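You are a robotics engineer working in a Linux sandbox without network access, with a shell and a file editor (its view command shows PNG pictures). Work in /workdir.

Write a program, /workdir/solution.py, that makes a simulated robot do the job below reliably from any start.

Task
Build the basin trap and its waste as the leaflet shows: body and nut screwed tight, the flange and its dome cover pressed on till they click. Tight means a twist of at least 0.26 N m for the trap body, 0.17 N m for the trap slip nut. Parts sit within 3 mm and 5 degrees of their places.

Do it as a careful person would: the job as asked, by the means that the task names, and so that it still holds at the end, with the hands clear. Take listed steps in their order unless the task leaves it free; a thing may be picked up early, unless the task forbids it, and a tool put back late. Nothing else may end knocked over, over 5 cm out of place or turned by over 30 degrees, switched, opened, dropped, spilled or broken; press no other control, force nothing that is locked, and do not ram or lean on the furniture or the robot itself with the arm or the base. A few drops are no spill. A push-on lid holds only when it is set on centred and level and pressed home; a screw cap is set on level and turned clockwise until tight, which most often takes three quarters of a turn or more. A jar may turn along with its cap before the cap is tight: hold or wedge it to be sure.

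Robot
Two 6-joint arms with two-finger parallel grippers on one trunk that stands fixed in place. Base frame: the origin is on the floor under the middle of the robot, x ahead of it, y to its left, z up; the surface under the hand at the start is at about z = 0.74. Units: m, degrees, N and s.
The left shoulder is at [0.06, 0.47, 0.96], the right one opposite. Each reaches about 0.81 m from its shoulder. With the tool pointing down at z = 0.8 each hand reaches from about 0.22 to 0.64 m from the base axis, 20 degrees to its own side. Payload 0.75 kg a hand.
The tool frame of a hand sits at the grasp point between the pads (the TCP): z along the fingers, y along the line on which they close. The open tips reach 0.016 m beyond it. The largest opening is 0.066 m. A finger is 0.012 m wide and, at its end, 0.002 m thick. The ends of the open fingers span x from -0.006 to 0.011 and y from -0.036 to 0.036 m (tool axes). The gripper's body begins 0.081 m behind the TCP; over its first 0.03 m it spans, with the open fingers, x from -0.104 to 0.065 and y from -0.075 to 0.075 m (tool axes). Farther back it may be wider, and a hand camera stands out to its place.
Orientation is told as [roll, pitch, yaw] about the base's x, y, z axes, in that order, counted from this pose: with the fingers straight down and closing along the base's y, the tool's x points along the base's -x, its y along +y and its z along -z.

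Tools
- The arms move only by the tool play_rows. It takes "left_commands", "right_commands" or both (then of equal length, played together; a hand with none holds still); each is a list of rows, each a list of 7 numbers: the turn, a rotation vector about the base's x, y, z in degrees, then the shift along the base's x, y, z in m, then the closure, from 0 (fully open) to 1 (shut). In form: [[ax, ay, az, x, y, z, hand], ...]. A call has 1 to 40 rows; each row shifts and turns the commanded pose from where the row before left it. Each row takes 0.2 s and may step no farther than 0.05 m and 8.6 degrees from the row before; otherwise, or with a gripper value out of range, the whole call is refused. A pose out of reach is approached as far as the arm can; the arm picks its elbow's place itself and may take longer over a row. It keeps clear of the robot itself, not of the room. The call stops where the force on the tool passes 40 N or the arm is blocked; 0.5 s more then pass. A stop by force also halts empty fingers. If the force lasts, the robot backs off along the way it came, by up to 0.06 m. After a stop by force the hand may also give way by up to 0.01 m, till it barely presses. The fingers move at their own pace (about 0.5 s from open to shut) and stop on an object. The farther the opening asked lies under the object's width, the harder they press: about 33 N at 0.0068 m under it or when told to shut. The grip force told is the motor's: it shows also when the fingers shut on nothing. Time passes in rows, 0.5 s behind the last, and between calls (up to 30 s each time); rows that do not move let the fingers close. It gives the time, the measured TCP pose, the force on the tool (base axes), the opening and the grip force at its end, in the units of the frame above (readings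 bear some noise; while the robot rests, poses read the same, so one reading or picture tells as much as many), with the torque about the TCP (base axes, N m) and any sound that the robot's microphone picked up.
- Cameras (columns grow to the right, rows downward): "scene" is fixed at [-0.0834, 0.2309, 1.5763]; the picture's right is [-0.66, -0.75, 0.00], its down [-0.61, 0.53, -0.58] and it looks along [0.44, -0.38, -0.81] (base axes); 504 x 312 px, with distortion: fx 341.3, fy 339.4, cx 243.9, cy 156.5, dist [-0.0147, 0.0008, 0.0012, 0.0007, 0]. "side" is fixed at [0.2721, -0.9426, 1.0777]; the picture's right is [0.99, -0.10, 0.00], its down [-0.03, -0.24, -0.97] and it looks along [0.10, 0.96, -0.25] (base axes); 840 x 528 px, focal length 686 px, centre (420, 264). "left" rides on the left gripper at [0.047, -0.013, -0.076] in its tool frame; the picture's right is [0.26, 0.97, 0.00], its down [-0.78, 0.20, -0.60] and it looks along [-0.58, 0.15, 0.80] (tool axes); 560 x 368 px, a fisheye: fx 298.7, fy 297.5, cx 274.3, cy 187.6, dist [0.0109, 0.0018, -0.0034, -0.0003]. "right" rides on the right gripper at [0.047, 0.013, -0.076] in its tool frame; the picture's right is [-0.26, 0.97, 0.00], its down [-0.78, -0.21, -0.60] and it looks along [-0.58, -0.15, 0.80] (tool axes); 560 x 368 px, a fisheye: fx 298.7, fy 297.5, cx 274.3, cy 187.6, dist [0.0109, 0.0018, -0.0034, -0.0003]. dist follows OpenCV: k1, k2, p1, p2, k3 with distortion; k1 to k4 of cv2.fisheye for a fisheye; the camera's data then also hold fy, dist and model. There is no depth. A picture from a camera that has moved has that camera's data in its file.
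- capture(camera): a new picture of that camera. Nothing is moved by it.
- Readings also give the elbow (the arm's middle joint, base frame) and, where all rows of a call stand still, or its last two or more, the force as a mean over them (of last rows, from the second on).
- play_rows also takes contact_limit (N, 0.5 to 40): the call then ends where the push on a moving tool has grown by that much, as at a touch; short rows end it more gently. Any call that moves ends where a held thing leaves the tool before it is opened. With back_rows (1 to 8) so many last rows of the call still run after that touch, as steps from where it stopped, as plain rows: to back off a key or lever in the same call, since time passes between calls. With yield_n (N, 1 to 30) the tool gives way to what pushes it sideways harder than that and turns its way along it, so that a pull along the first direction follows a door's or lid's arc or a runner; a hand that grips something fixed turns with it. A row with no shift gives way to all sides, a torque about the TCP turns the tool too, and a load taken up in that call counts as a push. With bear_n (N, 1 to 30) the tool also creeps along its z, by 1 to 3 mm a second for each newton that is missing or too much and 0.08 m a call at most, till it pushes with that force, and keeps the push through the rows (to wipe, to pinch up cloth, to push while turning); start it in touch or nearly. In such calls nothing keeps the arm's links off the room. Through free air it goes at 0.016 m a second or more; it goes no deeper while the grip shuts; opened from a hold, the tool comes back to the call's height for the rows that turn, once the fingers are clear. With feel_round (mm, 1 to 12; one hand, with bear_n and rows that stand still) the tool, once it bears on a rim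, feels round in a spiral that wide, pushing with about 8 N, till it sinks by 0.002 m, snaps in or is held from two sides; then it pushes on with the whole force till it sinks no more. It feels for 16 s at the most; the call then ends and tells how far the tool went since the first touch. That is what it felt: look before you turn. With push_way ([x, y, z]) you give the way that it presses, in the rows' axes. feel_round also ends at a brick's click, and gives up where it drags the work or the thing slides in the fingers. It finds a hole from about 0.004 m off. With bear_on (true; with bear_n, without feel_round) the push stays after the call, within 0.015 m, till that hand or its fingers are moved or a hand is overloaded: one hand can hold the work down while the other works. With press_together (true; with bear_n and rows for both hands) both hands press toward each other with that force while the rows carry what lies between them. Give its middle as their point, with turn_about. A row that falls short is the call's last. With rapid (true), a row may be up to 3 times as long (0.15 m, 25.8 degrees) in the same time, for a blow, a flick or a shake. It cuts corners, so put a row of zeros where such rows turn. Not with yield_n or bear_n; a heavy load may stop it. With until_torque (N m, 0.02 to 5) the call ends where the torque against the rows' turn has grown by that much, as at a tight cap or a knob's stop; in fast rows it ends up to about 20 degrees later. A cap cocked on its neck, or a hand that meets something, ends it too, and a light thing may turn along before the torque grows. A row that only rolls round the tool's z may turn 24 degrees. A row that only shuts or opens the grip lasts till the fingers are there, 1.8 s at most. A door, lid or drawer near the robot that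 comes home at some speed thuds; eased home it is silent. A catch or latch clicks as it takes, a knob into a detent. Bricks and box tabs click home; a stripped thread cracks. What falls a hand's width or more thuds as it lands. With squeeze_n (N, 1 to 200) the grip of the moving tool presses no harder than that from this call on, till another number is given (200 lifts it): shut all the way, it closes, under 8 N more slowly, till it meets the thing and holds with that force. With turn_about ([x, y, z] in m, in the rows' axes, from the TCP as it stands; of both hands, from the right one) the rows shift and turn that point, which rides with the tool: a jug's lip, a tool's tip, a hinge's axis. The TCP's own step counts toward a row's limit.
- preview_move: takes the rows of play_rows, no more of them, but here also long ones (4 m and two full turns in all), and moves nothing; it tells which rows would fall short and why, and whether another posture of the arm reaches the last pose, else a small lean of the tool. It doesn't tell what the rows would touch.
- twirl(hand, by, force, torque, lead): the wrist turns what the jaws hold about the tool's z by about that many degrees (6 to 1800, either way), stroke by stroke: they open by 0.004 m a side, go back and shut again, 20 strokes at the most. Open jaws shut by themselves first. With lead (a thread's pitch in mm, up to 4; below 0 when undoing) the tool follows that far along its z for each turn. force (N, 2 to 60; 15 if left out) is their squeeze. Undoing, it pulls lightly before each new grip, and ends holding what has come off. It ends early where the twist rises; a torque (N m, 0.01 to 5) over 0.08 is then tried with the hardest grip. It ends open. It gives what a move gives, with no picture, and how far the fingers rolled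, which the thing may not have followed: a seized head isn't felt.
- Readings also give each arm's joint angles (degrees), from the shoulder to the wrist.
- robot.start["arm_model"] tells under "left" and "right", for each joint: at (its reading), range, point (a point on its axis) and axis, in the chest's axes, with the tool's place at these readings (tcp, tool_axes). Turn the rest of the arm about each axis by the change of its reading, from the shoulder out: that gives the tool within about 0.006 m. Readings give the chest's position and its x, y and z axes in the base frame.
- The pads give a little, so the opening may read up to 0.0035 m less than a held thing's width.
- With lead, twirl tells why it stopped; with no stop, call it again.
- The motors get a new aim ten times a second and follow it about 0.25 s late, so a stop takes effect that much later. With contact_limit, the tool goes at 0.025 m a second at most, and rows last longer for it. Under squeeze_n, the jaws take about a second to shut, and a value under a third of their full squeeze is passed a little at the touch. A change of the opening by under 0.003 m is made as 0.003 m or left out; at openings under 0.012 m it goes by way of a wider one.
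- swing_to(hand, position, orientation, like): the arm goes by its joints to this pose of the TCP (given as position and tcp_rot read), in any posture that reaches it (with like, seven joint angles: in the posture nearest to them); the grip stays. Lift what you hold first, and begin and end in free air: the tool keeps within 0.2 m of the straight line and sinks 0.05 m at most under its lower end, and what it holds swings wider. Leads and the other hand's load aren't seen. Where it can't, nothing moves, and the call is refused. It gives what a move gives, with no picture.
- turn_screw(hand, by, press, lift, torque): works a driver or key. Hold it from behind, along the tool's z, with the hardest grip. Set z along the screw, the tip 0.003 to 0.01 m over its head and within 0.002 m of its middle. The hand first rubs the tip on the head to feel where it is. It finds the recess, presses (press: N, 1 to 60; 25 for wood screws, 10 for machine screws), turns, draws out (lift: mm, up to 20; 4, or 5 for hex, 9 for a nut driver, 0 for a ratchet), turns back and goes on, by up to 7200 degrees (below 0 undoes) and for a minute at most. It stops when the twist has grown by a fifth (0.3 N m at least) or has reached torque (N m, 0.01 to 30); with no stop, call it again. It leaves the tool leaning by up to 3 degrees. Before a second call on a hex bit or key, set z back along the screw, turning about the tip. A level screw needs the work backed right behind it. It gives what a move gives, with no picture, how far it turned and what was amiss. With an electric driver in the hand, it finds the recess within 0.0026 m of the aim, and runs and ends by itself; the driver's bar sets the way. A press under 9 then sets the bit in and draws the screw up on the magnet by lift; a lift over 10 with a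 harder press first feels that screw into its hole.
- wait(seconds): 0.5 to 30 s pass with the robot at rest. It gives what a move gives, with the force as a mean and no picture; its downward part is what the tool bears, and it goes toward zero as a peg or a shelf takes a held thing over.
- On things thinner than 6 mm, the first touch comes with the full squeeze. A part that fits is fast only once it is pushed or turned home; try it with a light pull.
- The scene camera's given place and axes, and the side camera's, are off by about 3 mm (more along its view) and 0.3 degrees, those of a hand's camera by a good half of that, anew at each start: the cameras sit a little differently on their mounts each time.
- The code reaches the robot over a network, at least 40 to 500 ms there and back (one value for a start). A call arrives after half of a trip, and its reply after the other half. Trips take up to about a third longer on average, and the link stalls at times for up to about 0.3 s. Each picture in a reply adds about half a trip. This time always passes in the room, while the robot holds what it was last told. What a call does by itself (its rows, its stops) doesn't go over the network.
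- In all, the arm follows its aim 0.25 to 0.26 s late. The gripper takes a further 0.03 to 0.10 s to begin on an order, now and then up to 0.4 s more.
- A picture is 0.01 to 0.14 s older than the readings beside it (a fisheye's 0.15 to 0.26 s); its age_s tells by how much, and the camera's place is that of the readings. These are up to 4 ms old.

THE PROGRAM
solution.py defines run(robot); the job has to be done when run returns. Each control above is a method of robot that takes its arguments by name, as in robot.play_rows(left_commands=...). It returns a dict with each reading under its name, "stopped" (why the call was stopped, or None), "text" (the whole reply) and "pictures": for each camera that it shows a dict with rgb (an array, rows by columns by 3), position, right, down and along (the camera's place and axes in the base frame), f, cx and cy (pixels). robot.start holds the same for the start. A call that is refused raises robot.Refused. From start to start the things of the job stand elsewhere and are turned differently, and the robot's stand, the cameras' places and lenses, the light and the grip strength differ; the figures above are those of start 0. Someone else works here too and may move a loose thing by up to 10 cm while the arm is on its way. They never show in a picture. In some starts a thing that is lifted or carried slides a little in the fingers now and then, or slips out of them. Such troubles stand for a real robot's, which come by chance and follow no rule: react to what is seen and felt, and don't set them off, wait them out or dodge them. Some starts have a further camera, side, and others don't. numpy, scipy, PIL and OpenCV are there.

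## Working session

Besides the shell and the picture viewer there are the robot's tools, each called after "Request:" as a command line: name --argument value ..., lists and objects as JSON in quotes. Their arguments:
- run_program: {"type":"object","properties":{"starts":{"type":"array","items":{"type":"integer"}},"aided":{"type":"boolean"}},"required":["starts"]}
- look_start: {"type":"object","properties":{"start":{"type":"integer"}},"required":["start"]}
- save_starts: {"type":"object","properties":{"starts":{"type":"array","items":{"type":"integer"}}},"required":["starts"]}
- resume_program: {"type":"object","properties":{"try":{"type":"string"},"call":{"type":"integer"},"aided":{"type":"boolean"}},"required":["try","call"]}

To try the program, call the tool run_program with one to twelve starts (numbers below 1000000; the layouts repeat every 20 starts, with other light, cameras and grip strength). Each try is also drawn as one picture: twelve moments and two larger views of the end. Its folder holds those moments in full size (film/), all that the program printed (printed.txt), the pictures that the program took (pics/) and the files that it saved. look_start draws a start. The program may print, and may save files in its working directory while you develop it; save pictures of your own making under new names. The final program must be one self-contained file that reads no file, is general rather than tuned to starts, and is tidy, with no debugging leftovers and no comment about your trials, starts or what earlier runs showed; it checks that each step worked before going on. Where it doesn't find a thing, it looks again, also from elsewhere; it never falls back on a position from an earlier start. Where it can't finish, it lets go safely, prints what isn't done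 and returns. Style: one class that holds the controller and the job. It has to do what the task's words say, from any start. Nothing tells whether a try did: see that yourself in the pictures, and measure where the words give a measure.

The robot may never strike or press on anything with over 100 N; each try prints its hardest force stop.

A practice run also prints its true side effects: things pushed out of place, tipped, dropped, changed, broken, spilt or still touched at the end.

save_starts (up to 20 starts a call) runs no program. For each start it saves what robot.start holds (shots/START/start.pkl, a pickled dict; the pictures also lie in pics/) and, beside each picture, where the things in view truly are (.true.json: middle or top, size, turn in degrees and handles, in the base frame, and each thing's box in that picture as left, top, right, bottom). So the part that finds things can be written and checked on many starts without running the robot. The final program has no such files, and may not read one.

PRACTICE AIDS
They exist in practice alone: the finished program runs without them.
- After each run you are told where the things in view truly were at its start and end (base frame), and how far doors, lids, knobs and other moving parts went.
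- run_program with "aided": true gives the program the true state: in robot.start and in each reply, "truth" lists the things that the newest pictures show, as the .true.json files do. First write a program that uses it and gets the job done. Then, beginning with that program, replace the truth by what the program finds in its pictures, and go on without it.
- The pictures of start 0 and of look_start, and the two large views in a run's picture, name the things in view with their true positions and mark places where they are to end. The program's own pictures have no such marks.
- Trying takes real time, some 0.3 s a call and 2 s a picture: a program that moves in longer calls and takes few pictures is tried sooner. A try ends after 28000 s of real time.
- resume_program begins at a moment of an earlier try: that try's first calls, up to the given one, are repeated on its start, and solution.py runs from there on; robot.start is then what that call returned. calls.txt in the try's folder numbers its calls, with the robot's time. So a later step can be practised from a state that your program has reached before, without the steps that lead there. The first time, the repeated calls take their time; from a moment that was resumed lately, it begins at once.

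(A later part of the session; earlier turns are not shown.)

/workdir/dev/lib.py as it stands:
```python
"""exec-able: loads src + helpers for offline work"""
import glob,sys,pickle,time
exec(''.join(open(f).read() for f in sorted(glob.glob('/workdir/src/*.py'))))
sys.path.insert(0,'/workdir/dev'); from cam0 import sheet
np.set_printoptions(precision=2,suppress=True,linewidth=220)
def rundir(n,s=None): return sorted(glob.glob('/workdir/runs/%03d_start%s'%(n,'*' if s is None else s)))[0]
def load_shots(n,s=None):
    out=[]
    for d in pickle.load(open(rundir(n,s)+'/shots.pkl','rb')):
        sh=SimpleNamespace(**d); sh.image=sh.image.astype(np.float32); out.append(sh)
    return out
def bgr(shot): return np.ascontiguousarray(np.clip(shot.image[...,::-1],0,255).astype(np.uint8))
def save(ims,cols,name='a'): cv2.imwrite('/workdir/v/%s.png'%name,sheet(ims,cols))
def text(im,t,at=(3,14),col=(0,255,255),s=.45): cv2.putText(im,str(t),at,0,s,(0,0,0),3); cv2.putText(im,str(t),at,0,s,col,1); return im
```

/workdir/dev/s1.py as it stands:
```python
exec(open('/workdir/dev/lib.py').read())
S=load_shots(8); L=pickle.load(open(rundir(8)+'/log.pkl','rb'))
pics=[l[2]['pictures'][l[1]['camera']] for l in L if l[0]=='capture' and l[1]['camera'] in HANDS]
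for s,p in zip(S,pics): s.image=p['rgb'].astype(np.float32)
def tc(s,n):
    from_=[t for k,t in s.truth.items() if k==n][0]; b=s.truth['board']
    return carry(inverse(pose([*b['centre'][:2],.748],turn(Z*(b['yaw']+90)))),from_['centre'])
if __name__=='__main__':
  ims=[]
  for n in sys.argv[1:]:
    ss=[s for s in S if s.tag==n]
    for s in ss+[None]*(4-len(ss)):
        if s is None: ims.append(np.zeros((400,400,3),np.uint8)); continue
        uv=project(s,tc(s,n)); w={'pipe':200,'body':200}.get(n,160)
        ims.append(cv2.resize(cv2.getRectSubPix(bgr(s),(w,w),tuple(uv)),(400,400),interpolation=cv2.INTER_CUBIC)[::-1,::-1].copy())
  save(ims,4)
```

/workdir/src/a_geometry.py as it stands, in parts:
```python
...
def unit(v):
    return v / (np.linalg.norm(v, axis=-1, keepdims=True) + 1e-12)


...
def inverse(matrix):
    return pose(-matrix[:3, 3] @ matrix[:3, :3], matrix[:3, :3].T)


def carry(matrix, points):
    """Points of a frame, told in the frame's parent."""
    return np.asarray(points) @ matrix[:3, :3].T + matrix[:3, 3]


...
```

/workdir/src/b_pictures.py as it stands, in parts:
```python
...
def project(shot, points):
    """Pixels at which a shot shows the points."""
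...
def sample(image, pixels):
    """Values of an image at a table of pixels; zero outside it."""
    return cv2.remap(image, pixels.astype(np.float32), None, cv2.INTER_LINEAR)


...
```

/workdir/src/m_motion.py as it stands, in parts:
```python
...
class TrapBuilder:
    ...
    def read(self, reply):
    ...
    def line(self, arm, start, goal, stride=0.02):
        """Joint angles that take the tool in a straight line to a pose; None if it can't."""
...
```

View /workdir/v/b.png

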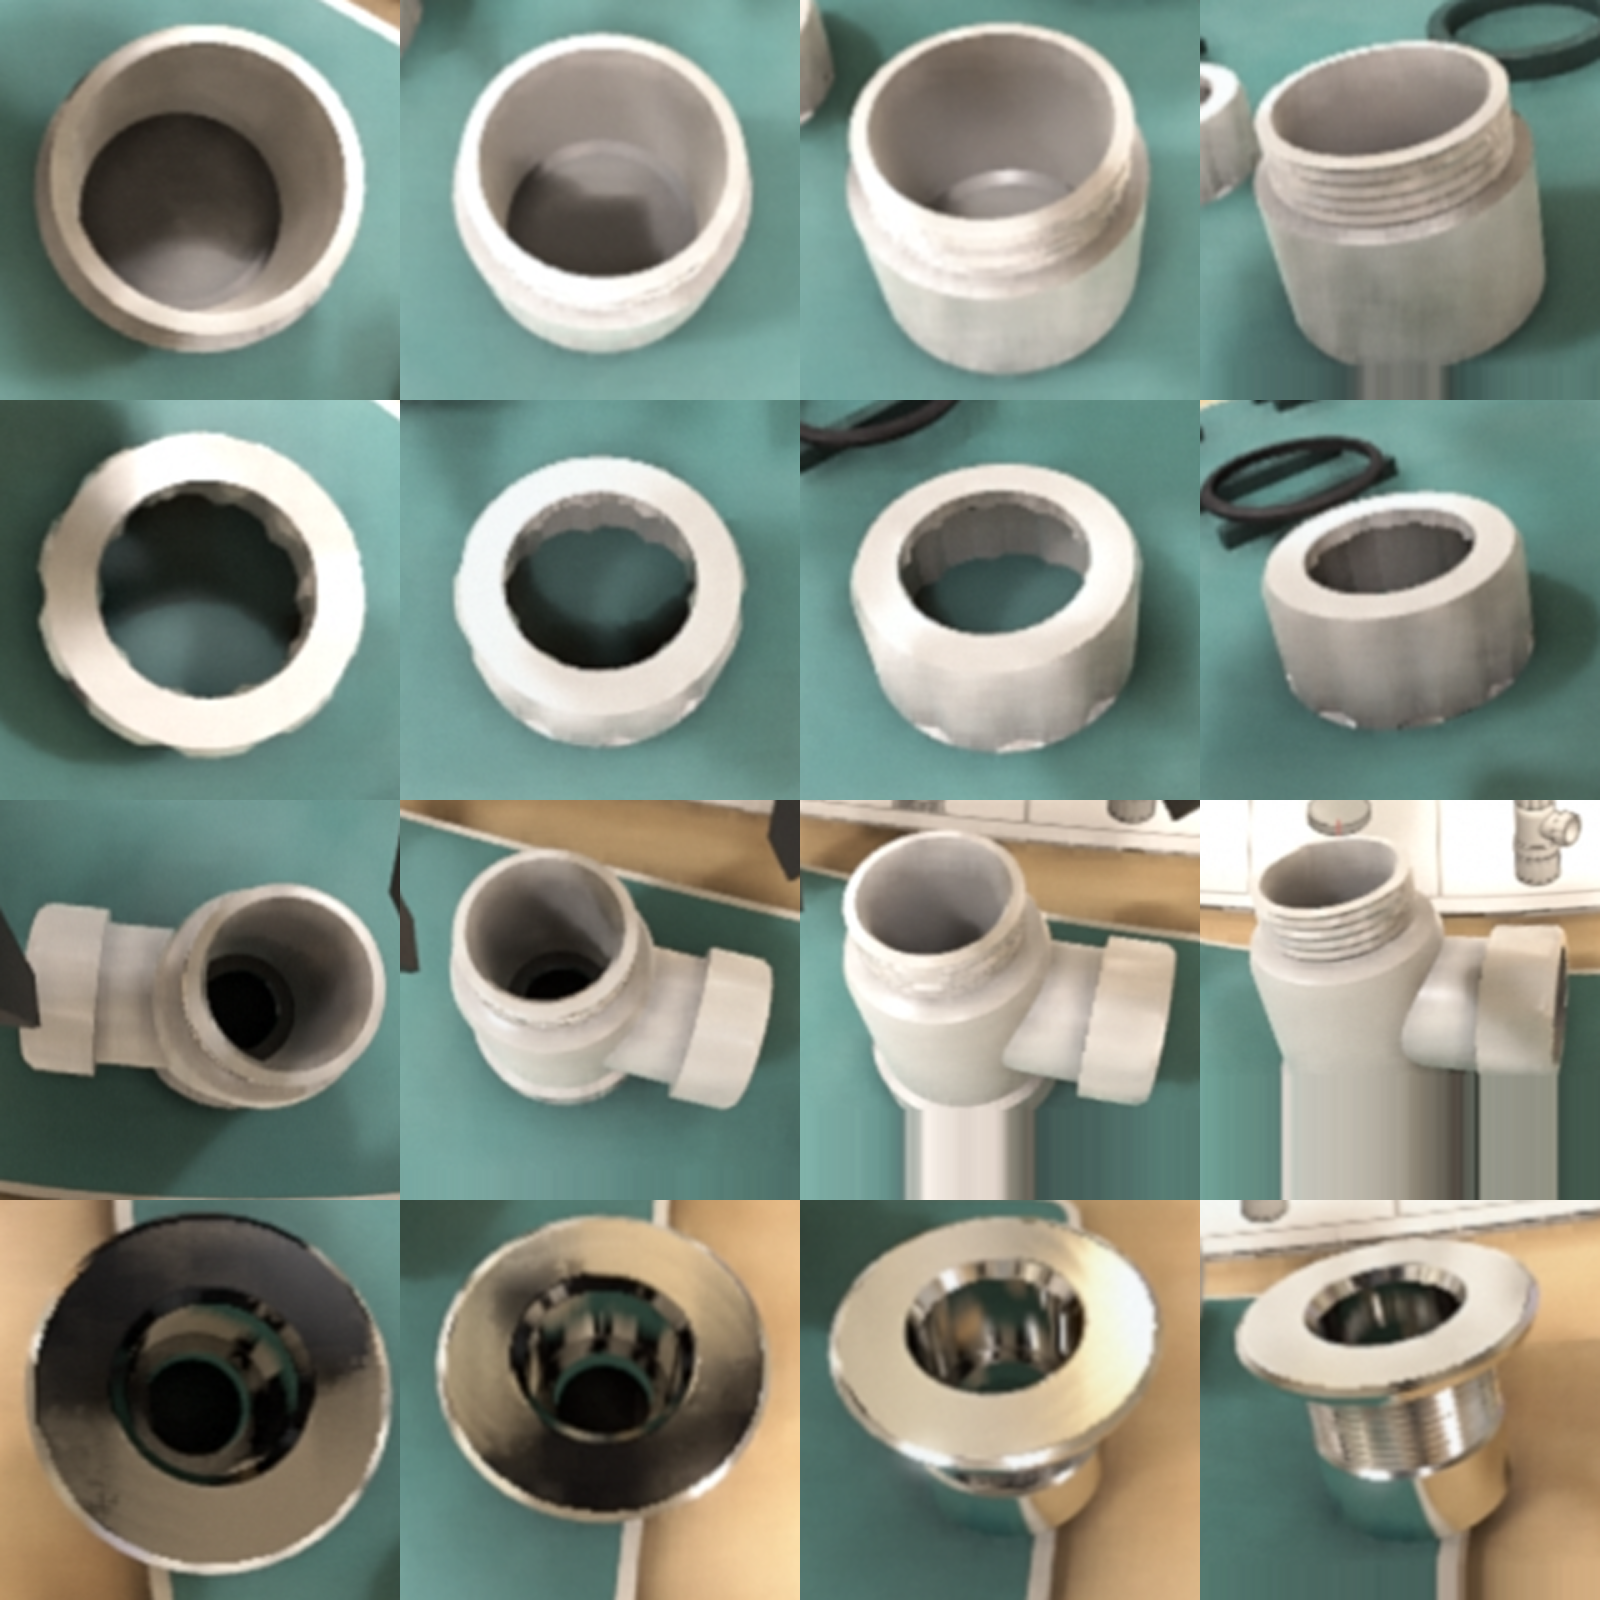

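View /workdir/v/a.png

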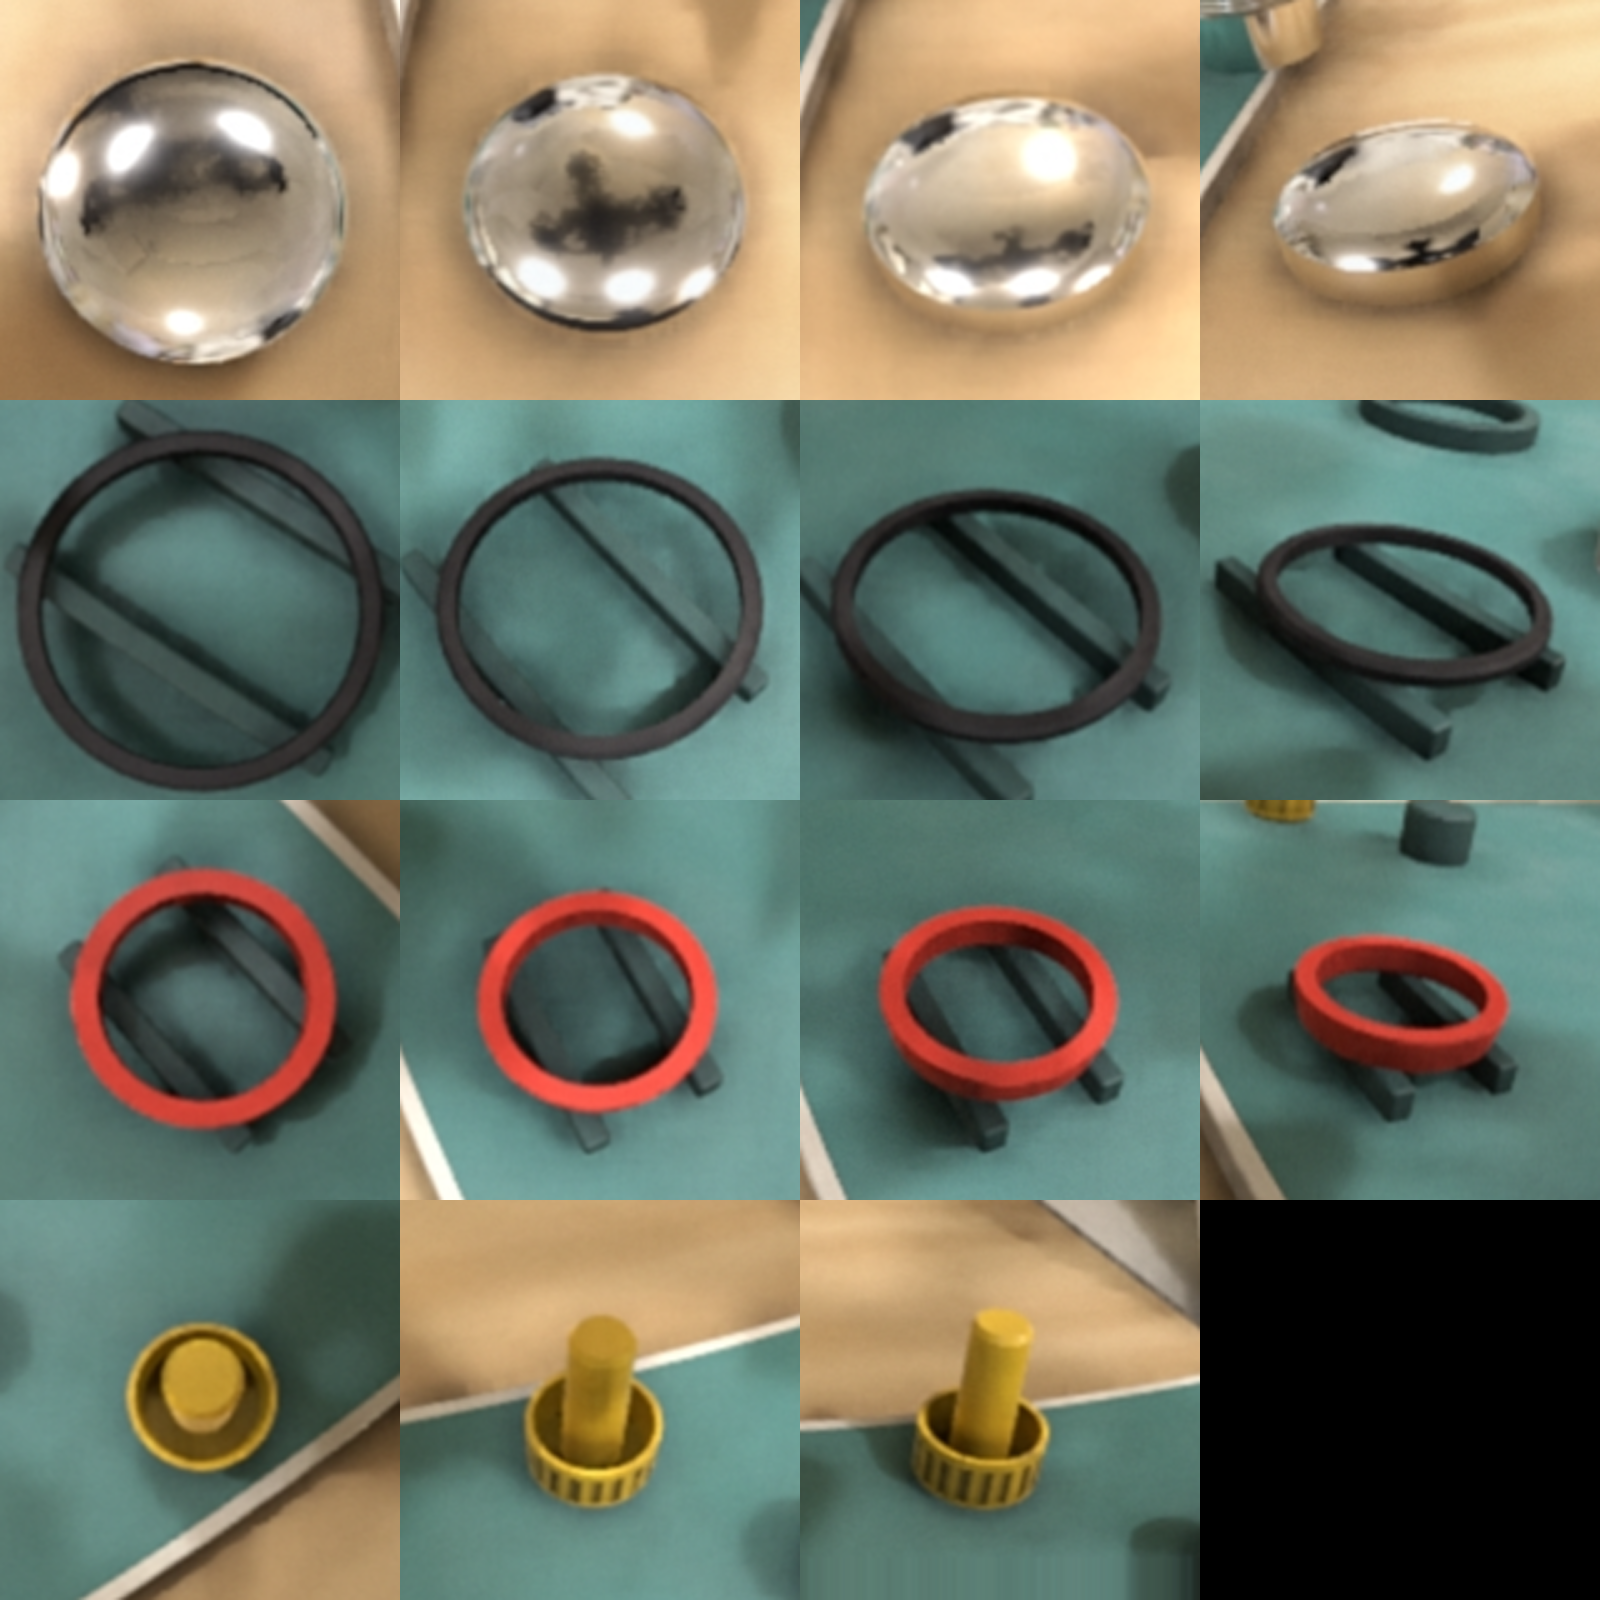

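```bash
cd /workdir; cat > dev/meas.py <<'EOF'
__name__='x'
exec(open('/workdir/dev/s1.py').read())
from scipy.optimize import minimize
for s in S:
    g=cv2.GaussianBlur(s.image,(0,0),0.6); s.gx=cv2.Sobel(g,5,1,0)/8; s.gy=cv2.Sobel(g,5,0,1)/8
A=np.radians(np.arange(0,360,4.)); U=np.c_[np.cos(A),np.sin(A),0*A]; V=np.c_[-np.sin(A),np.cos(A),0*A]
def resp(ss,c,r,z):
    r=np.atleast_1d(r)[:,None,None]; z=np.atleast_1d(z)[:,None,None]; tot=0
    for s in ss:
        P=np.r_[c,0]+U*r+Z*z; uv=project(s,P); t=unit(project(s,P+V*1e-4)-uv)
        gx,gy=sample(s.gx,uv),sample(s.gy,uv)
        n=np.linalg.norm(gx*t[...,1:]-gy*t[...,:1],axis=-1); a=np.linalg.norm(gx*t[...,:1]+gy*t[...,1:],axis=-1)
        tot=tot+np.sqrt(np.maximum(n-a,0)+1).mean(1)
    return tot/len(ss)
ims=[]
for n,r0,z0 in (('bowl',20.5,50),('nut',16.5,24),('body',17.5,82),('flange',29,45),('dome',26,1),('pipe',16,105),('seal',28.5,10),('ring',20.5,10),('washer',20.5,14),('basket',13,11)):
    ss=[s for s in S if s.tag==n]; c=tc(ss[-1],n)[:2]+([0,0.013] if n=='body' else 0)
    rng=np.random.default_rng(0); x=np.r_[c*1e3,r0,z0]; f=lambda x:-resp(ss,x[:2]/1e3,x[2]/1e3,x[3]/1e3)[0]
    x=min([x+rng.normal(size=4)*[.7,.7,1,1.2] for _ in range(500)],key=f); x=minimize(f,x,method='Nelder-Mead',options=dict(initial_simplex=np.vstack([x,x+np.eye(4)*.3]))).x
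    print(n,x,'truth',c*1e3)
    zs=np.arange(-10,z0+(30 if n=='basket' else 10),.25); rs=np.arange(2,33,.25)
    H=np.array([resp(ss,x[:2]/1e3,rs/1e3,rs*0+z/1e3) for z in zs]).astype(np.float32)
    pk=np.argwhere((H==cv2.dilate(H,np.ones((9,5)))))
    pk=sorted(pk,key=lambda p:-H[tuple(p)])[:8]; out=[]
    for i,j in pk:
        y=minimize(lambda y:f(np.r_[x[:2],y]),[rs[j],zs[i]],method='Nelder-Mead',options=dict(initial_simplex=np.array([rs[j],zs[i]])+np.array([[0,0],[.2,0],[0,.2]]))).x
        out.append('(%.1f,%.1f):%.1f'%(*y,H[i,j]))
    print('   ',' '.join(out))
EOF
python dev/meas.py
cat > dev/s2.py <<'EOF'
__name__='x'
exec(open('/workdir/dev/s1.py').read())
ims=[]
for s in [s for s in S if s.tag=='hand']:
    im=cv2.resize(bgr(s),None,fx=2,fy=2,interpolation=cv2.INTER_CUBIC); im=(255*(im/255.)**.6).astype(np.uint8)
    ims.append(im[:520,200:1000][::-1,::-1].copy())
save(ims[:4],2)
EOF
python dev/s2.py
```

```text
bowl [-93.03 -56.38  21.28  50.68] truth [-93.04 -55.63]
    (21.3,50.7):6.8 (24.5,50.6):5.7 (28.2,37.1):3.9 (28.2,41.9):3.4 (24.8,42.0):3.3 (25.0,40.8):3.3 (28.2,3.9):3.0 (21.0,8.2):2.8
nut [-98.89  39.96  16.6   24.59] truth [-98.72  40.28]
    (16.6,24.6):8.4 (24.2,24.7):6.5 (25.7,0.8):3.5 (26.0,15.6):3.3 (27.4,15.2):3.1 (26.0,5.7):3.0 (26.0,12.1):2.8 (11.4,30.7):2.8
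body [  95.05 -135.49   17.57   82.23] truth [  94.6  -135.37]
    (17.6,82.2):6.4 (20.6,81.9):4.7 (16.0,79.0):4.2 (24.9,65.7):3.5 (20.6,76.1):3.2 (26.0,62.1):3.2 (26.3,59.5):3.2 (23.8,71.1):3.1
flange [  64.8  -253.79   28.54   46.3 ] truth [  64.44 -253.91]
    (28.5,46.3):5.6 (16.0,46.3):4.6 (13.4,43.7):4.1 (16.1,41.4):3.1 (10.0,11.8):3.0 (4.7,52.2):2.9 (28.0,53.8):2.8 (13.3,53.1):2.8
dome [ -26.08 -310.47   25.6    -0.17] truth [ -27.6  -309.53]
    (25.6,-0.2):4.3 (22.8,4.2):3.1 (27.0,-9.3):2.8 (24.2,-5.6):2.7 (23.3,6.6):2.7 (28.3,-7.6):2.7 (22.0,-3.1):2.6 (17.3,7.3):2.5
pipe [107.97  -8.56  13.87 105.68] truth [108.16  -8.11]
    (13.9,105.7):7.1 (16.1,3.0):2.6 (16.2,4.3):2.6 (16.5,10.8):2.6 (16.6,65.3):2.4 (16.7,42.0):2.4 (16.7,40.6):2.4 (16.4,87.3):2.4
seal [-74.53 124.26  28.98   9.16] truth [-75.19 124.71]
    (29.0,9.2):4.3 (24.6,8.1):3.7 (24.1,13.2):3.4 (26.2,12.6):3.2 (27.8,1.3):2.6 (28.7,3.6):2.6 (31.1,-3.9):2.4 (13.6,17.8):2.3
ring [-90.04 225.38  16.33  10.25] truth [-89.95 225.46]
    (16.3,10.3):6.9 (20.3,9.8):5.4 (17.1,-5.1):2.5 (11.5,-9.2):2.5 (12.3,-5.3):2.5 (16.9,-7.8):2.5 (25.1,1.5):2.5 (21.7,-11.6):2.4
washer [ -9.94 225.33  20.28  13.77] truth [ -9.93 224.86]
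    (16.3,13.9):6.4 (20.3,13.8):5.9 (16.3,8.3):4.3 (18.0,6.0):3.7 (21.3,5.1):3.0 (16.9,-5.7):2.6 (21.0,-2.7):2.6 (21.8,-7.6):2.6
basket [138.43 190.11  12.16  12.46] truth [137.71 189.43]
    (12.2,12.5):5.3 (6.1,35.7):3.3 (13.7,0.6):3.1 (11.7,24.4):3.0 (10.7,33.3):2.9 (11.1,30.1):2.9 (10.3,-6.0):2.8 (10.2,37.7):2.7
```

View /workdir/v/a.png

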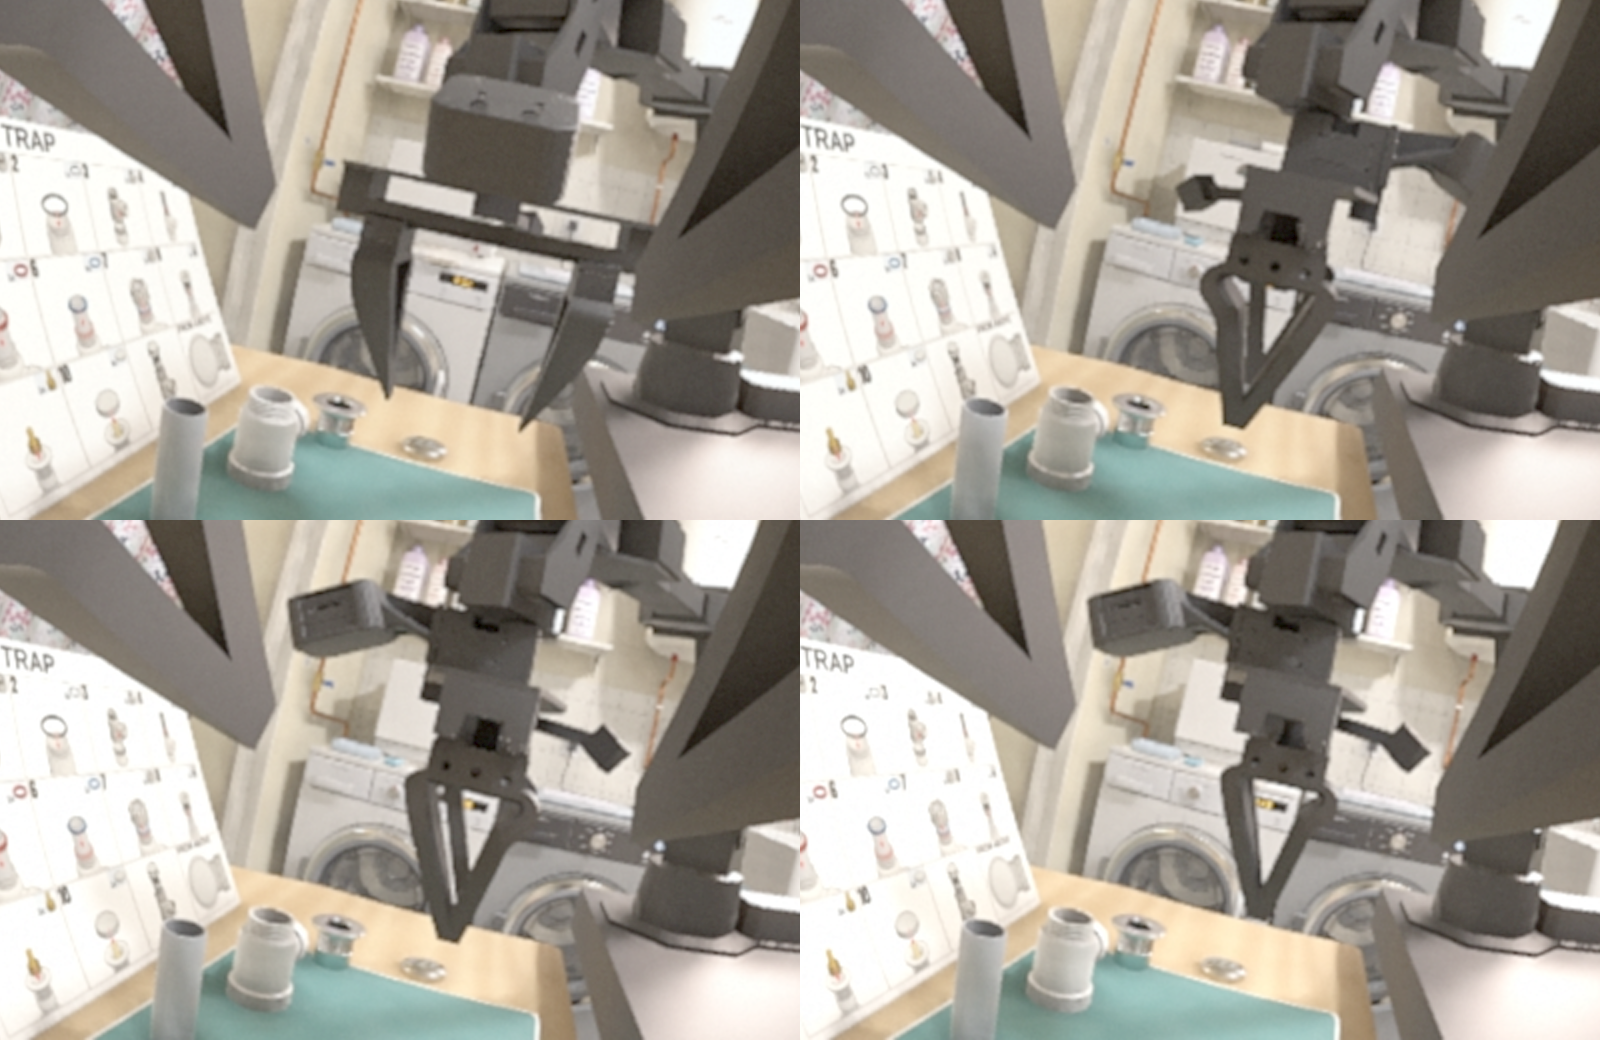

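```bash
cd /workdir; cat > dev/s2.py <<'EOF'
__name__='x'
exec(open('/workdir/dev/s1.py').read())
H=[s for s in S if s.tag=='hand']; ims=[]
def rect(s,axis,off,lo,hi,k=3.2):
    u=np.arange(lo,hi,1/k); z=np.arange(-190,25,1/k); U,Zz=np.meshgrid(u,z); P=np.zeros(U.shape+(3,)); P[...,axis]=U; P[...,1-axis]=off; P[...,2]=Zz
    im=sample(bgr(s),project(s,carry(s.other,P/1e3))); im=(255*(im/255.)**.55).astype(np.uint8)
    for v in range(-180,30,20): y=int((v+190)*k); cv2.line(im,(0,y),(3000,y),(0,200,255),1); text(im,v,(0,y),s=.35)
    for v in range(-120,121,20): x=int((v-lo)*k); cv2.line(im,(x,0),(x,3000),(0,200,255),1); text(im,v,(x,10),s=.35)
    print(carry(inverse(s.other),s.camera[:3,3])*1e3)
    return im
ims=[rect(H[0],1,0,-85,85),rect(H[2],0,0,-120,75),rect(H[3],0,0,-45,75)]
cv2.imwrite('/workdir/v/a.png',np.hstack(ims))
O=[s for s in S if s.tag=='own']; ims=[]
for s in O[::2]: im=(255*(bgr(s)/255.)**.55).astype(np.uint8); ims.append(cv2.resize(im,None,fx=1.4,fy=1.4))
save(ims,2,'b')
EOF
python dev/s2.py
```

```text
[-287.09   13.23  -90.63]
[ 17.06 287.   -77.03]
[ 16.33 286.69 -75.28]
```

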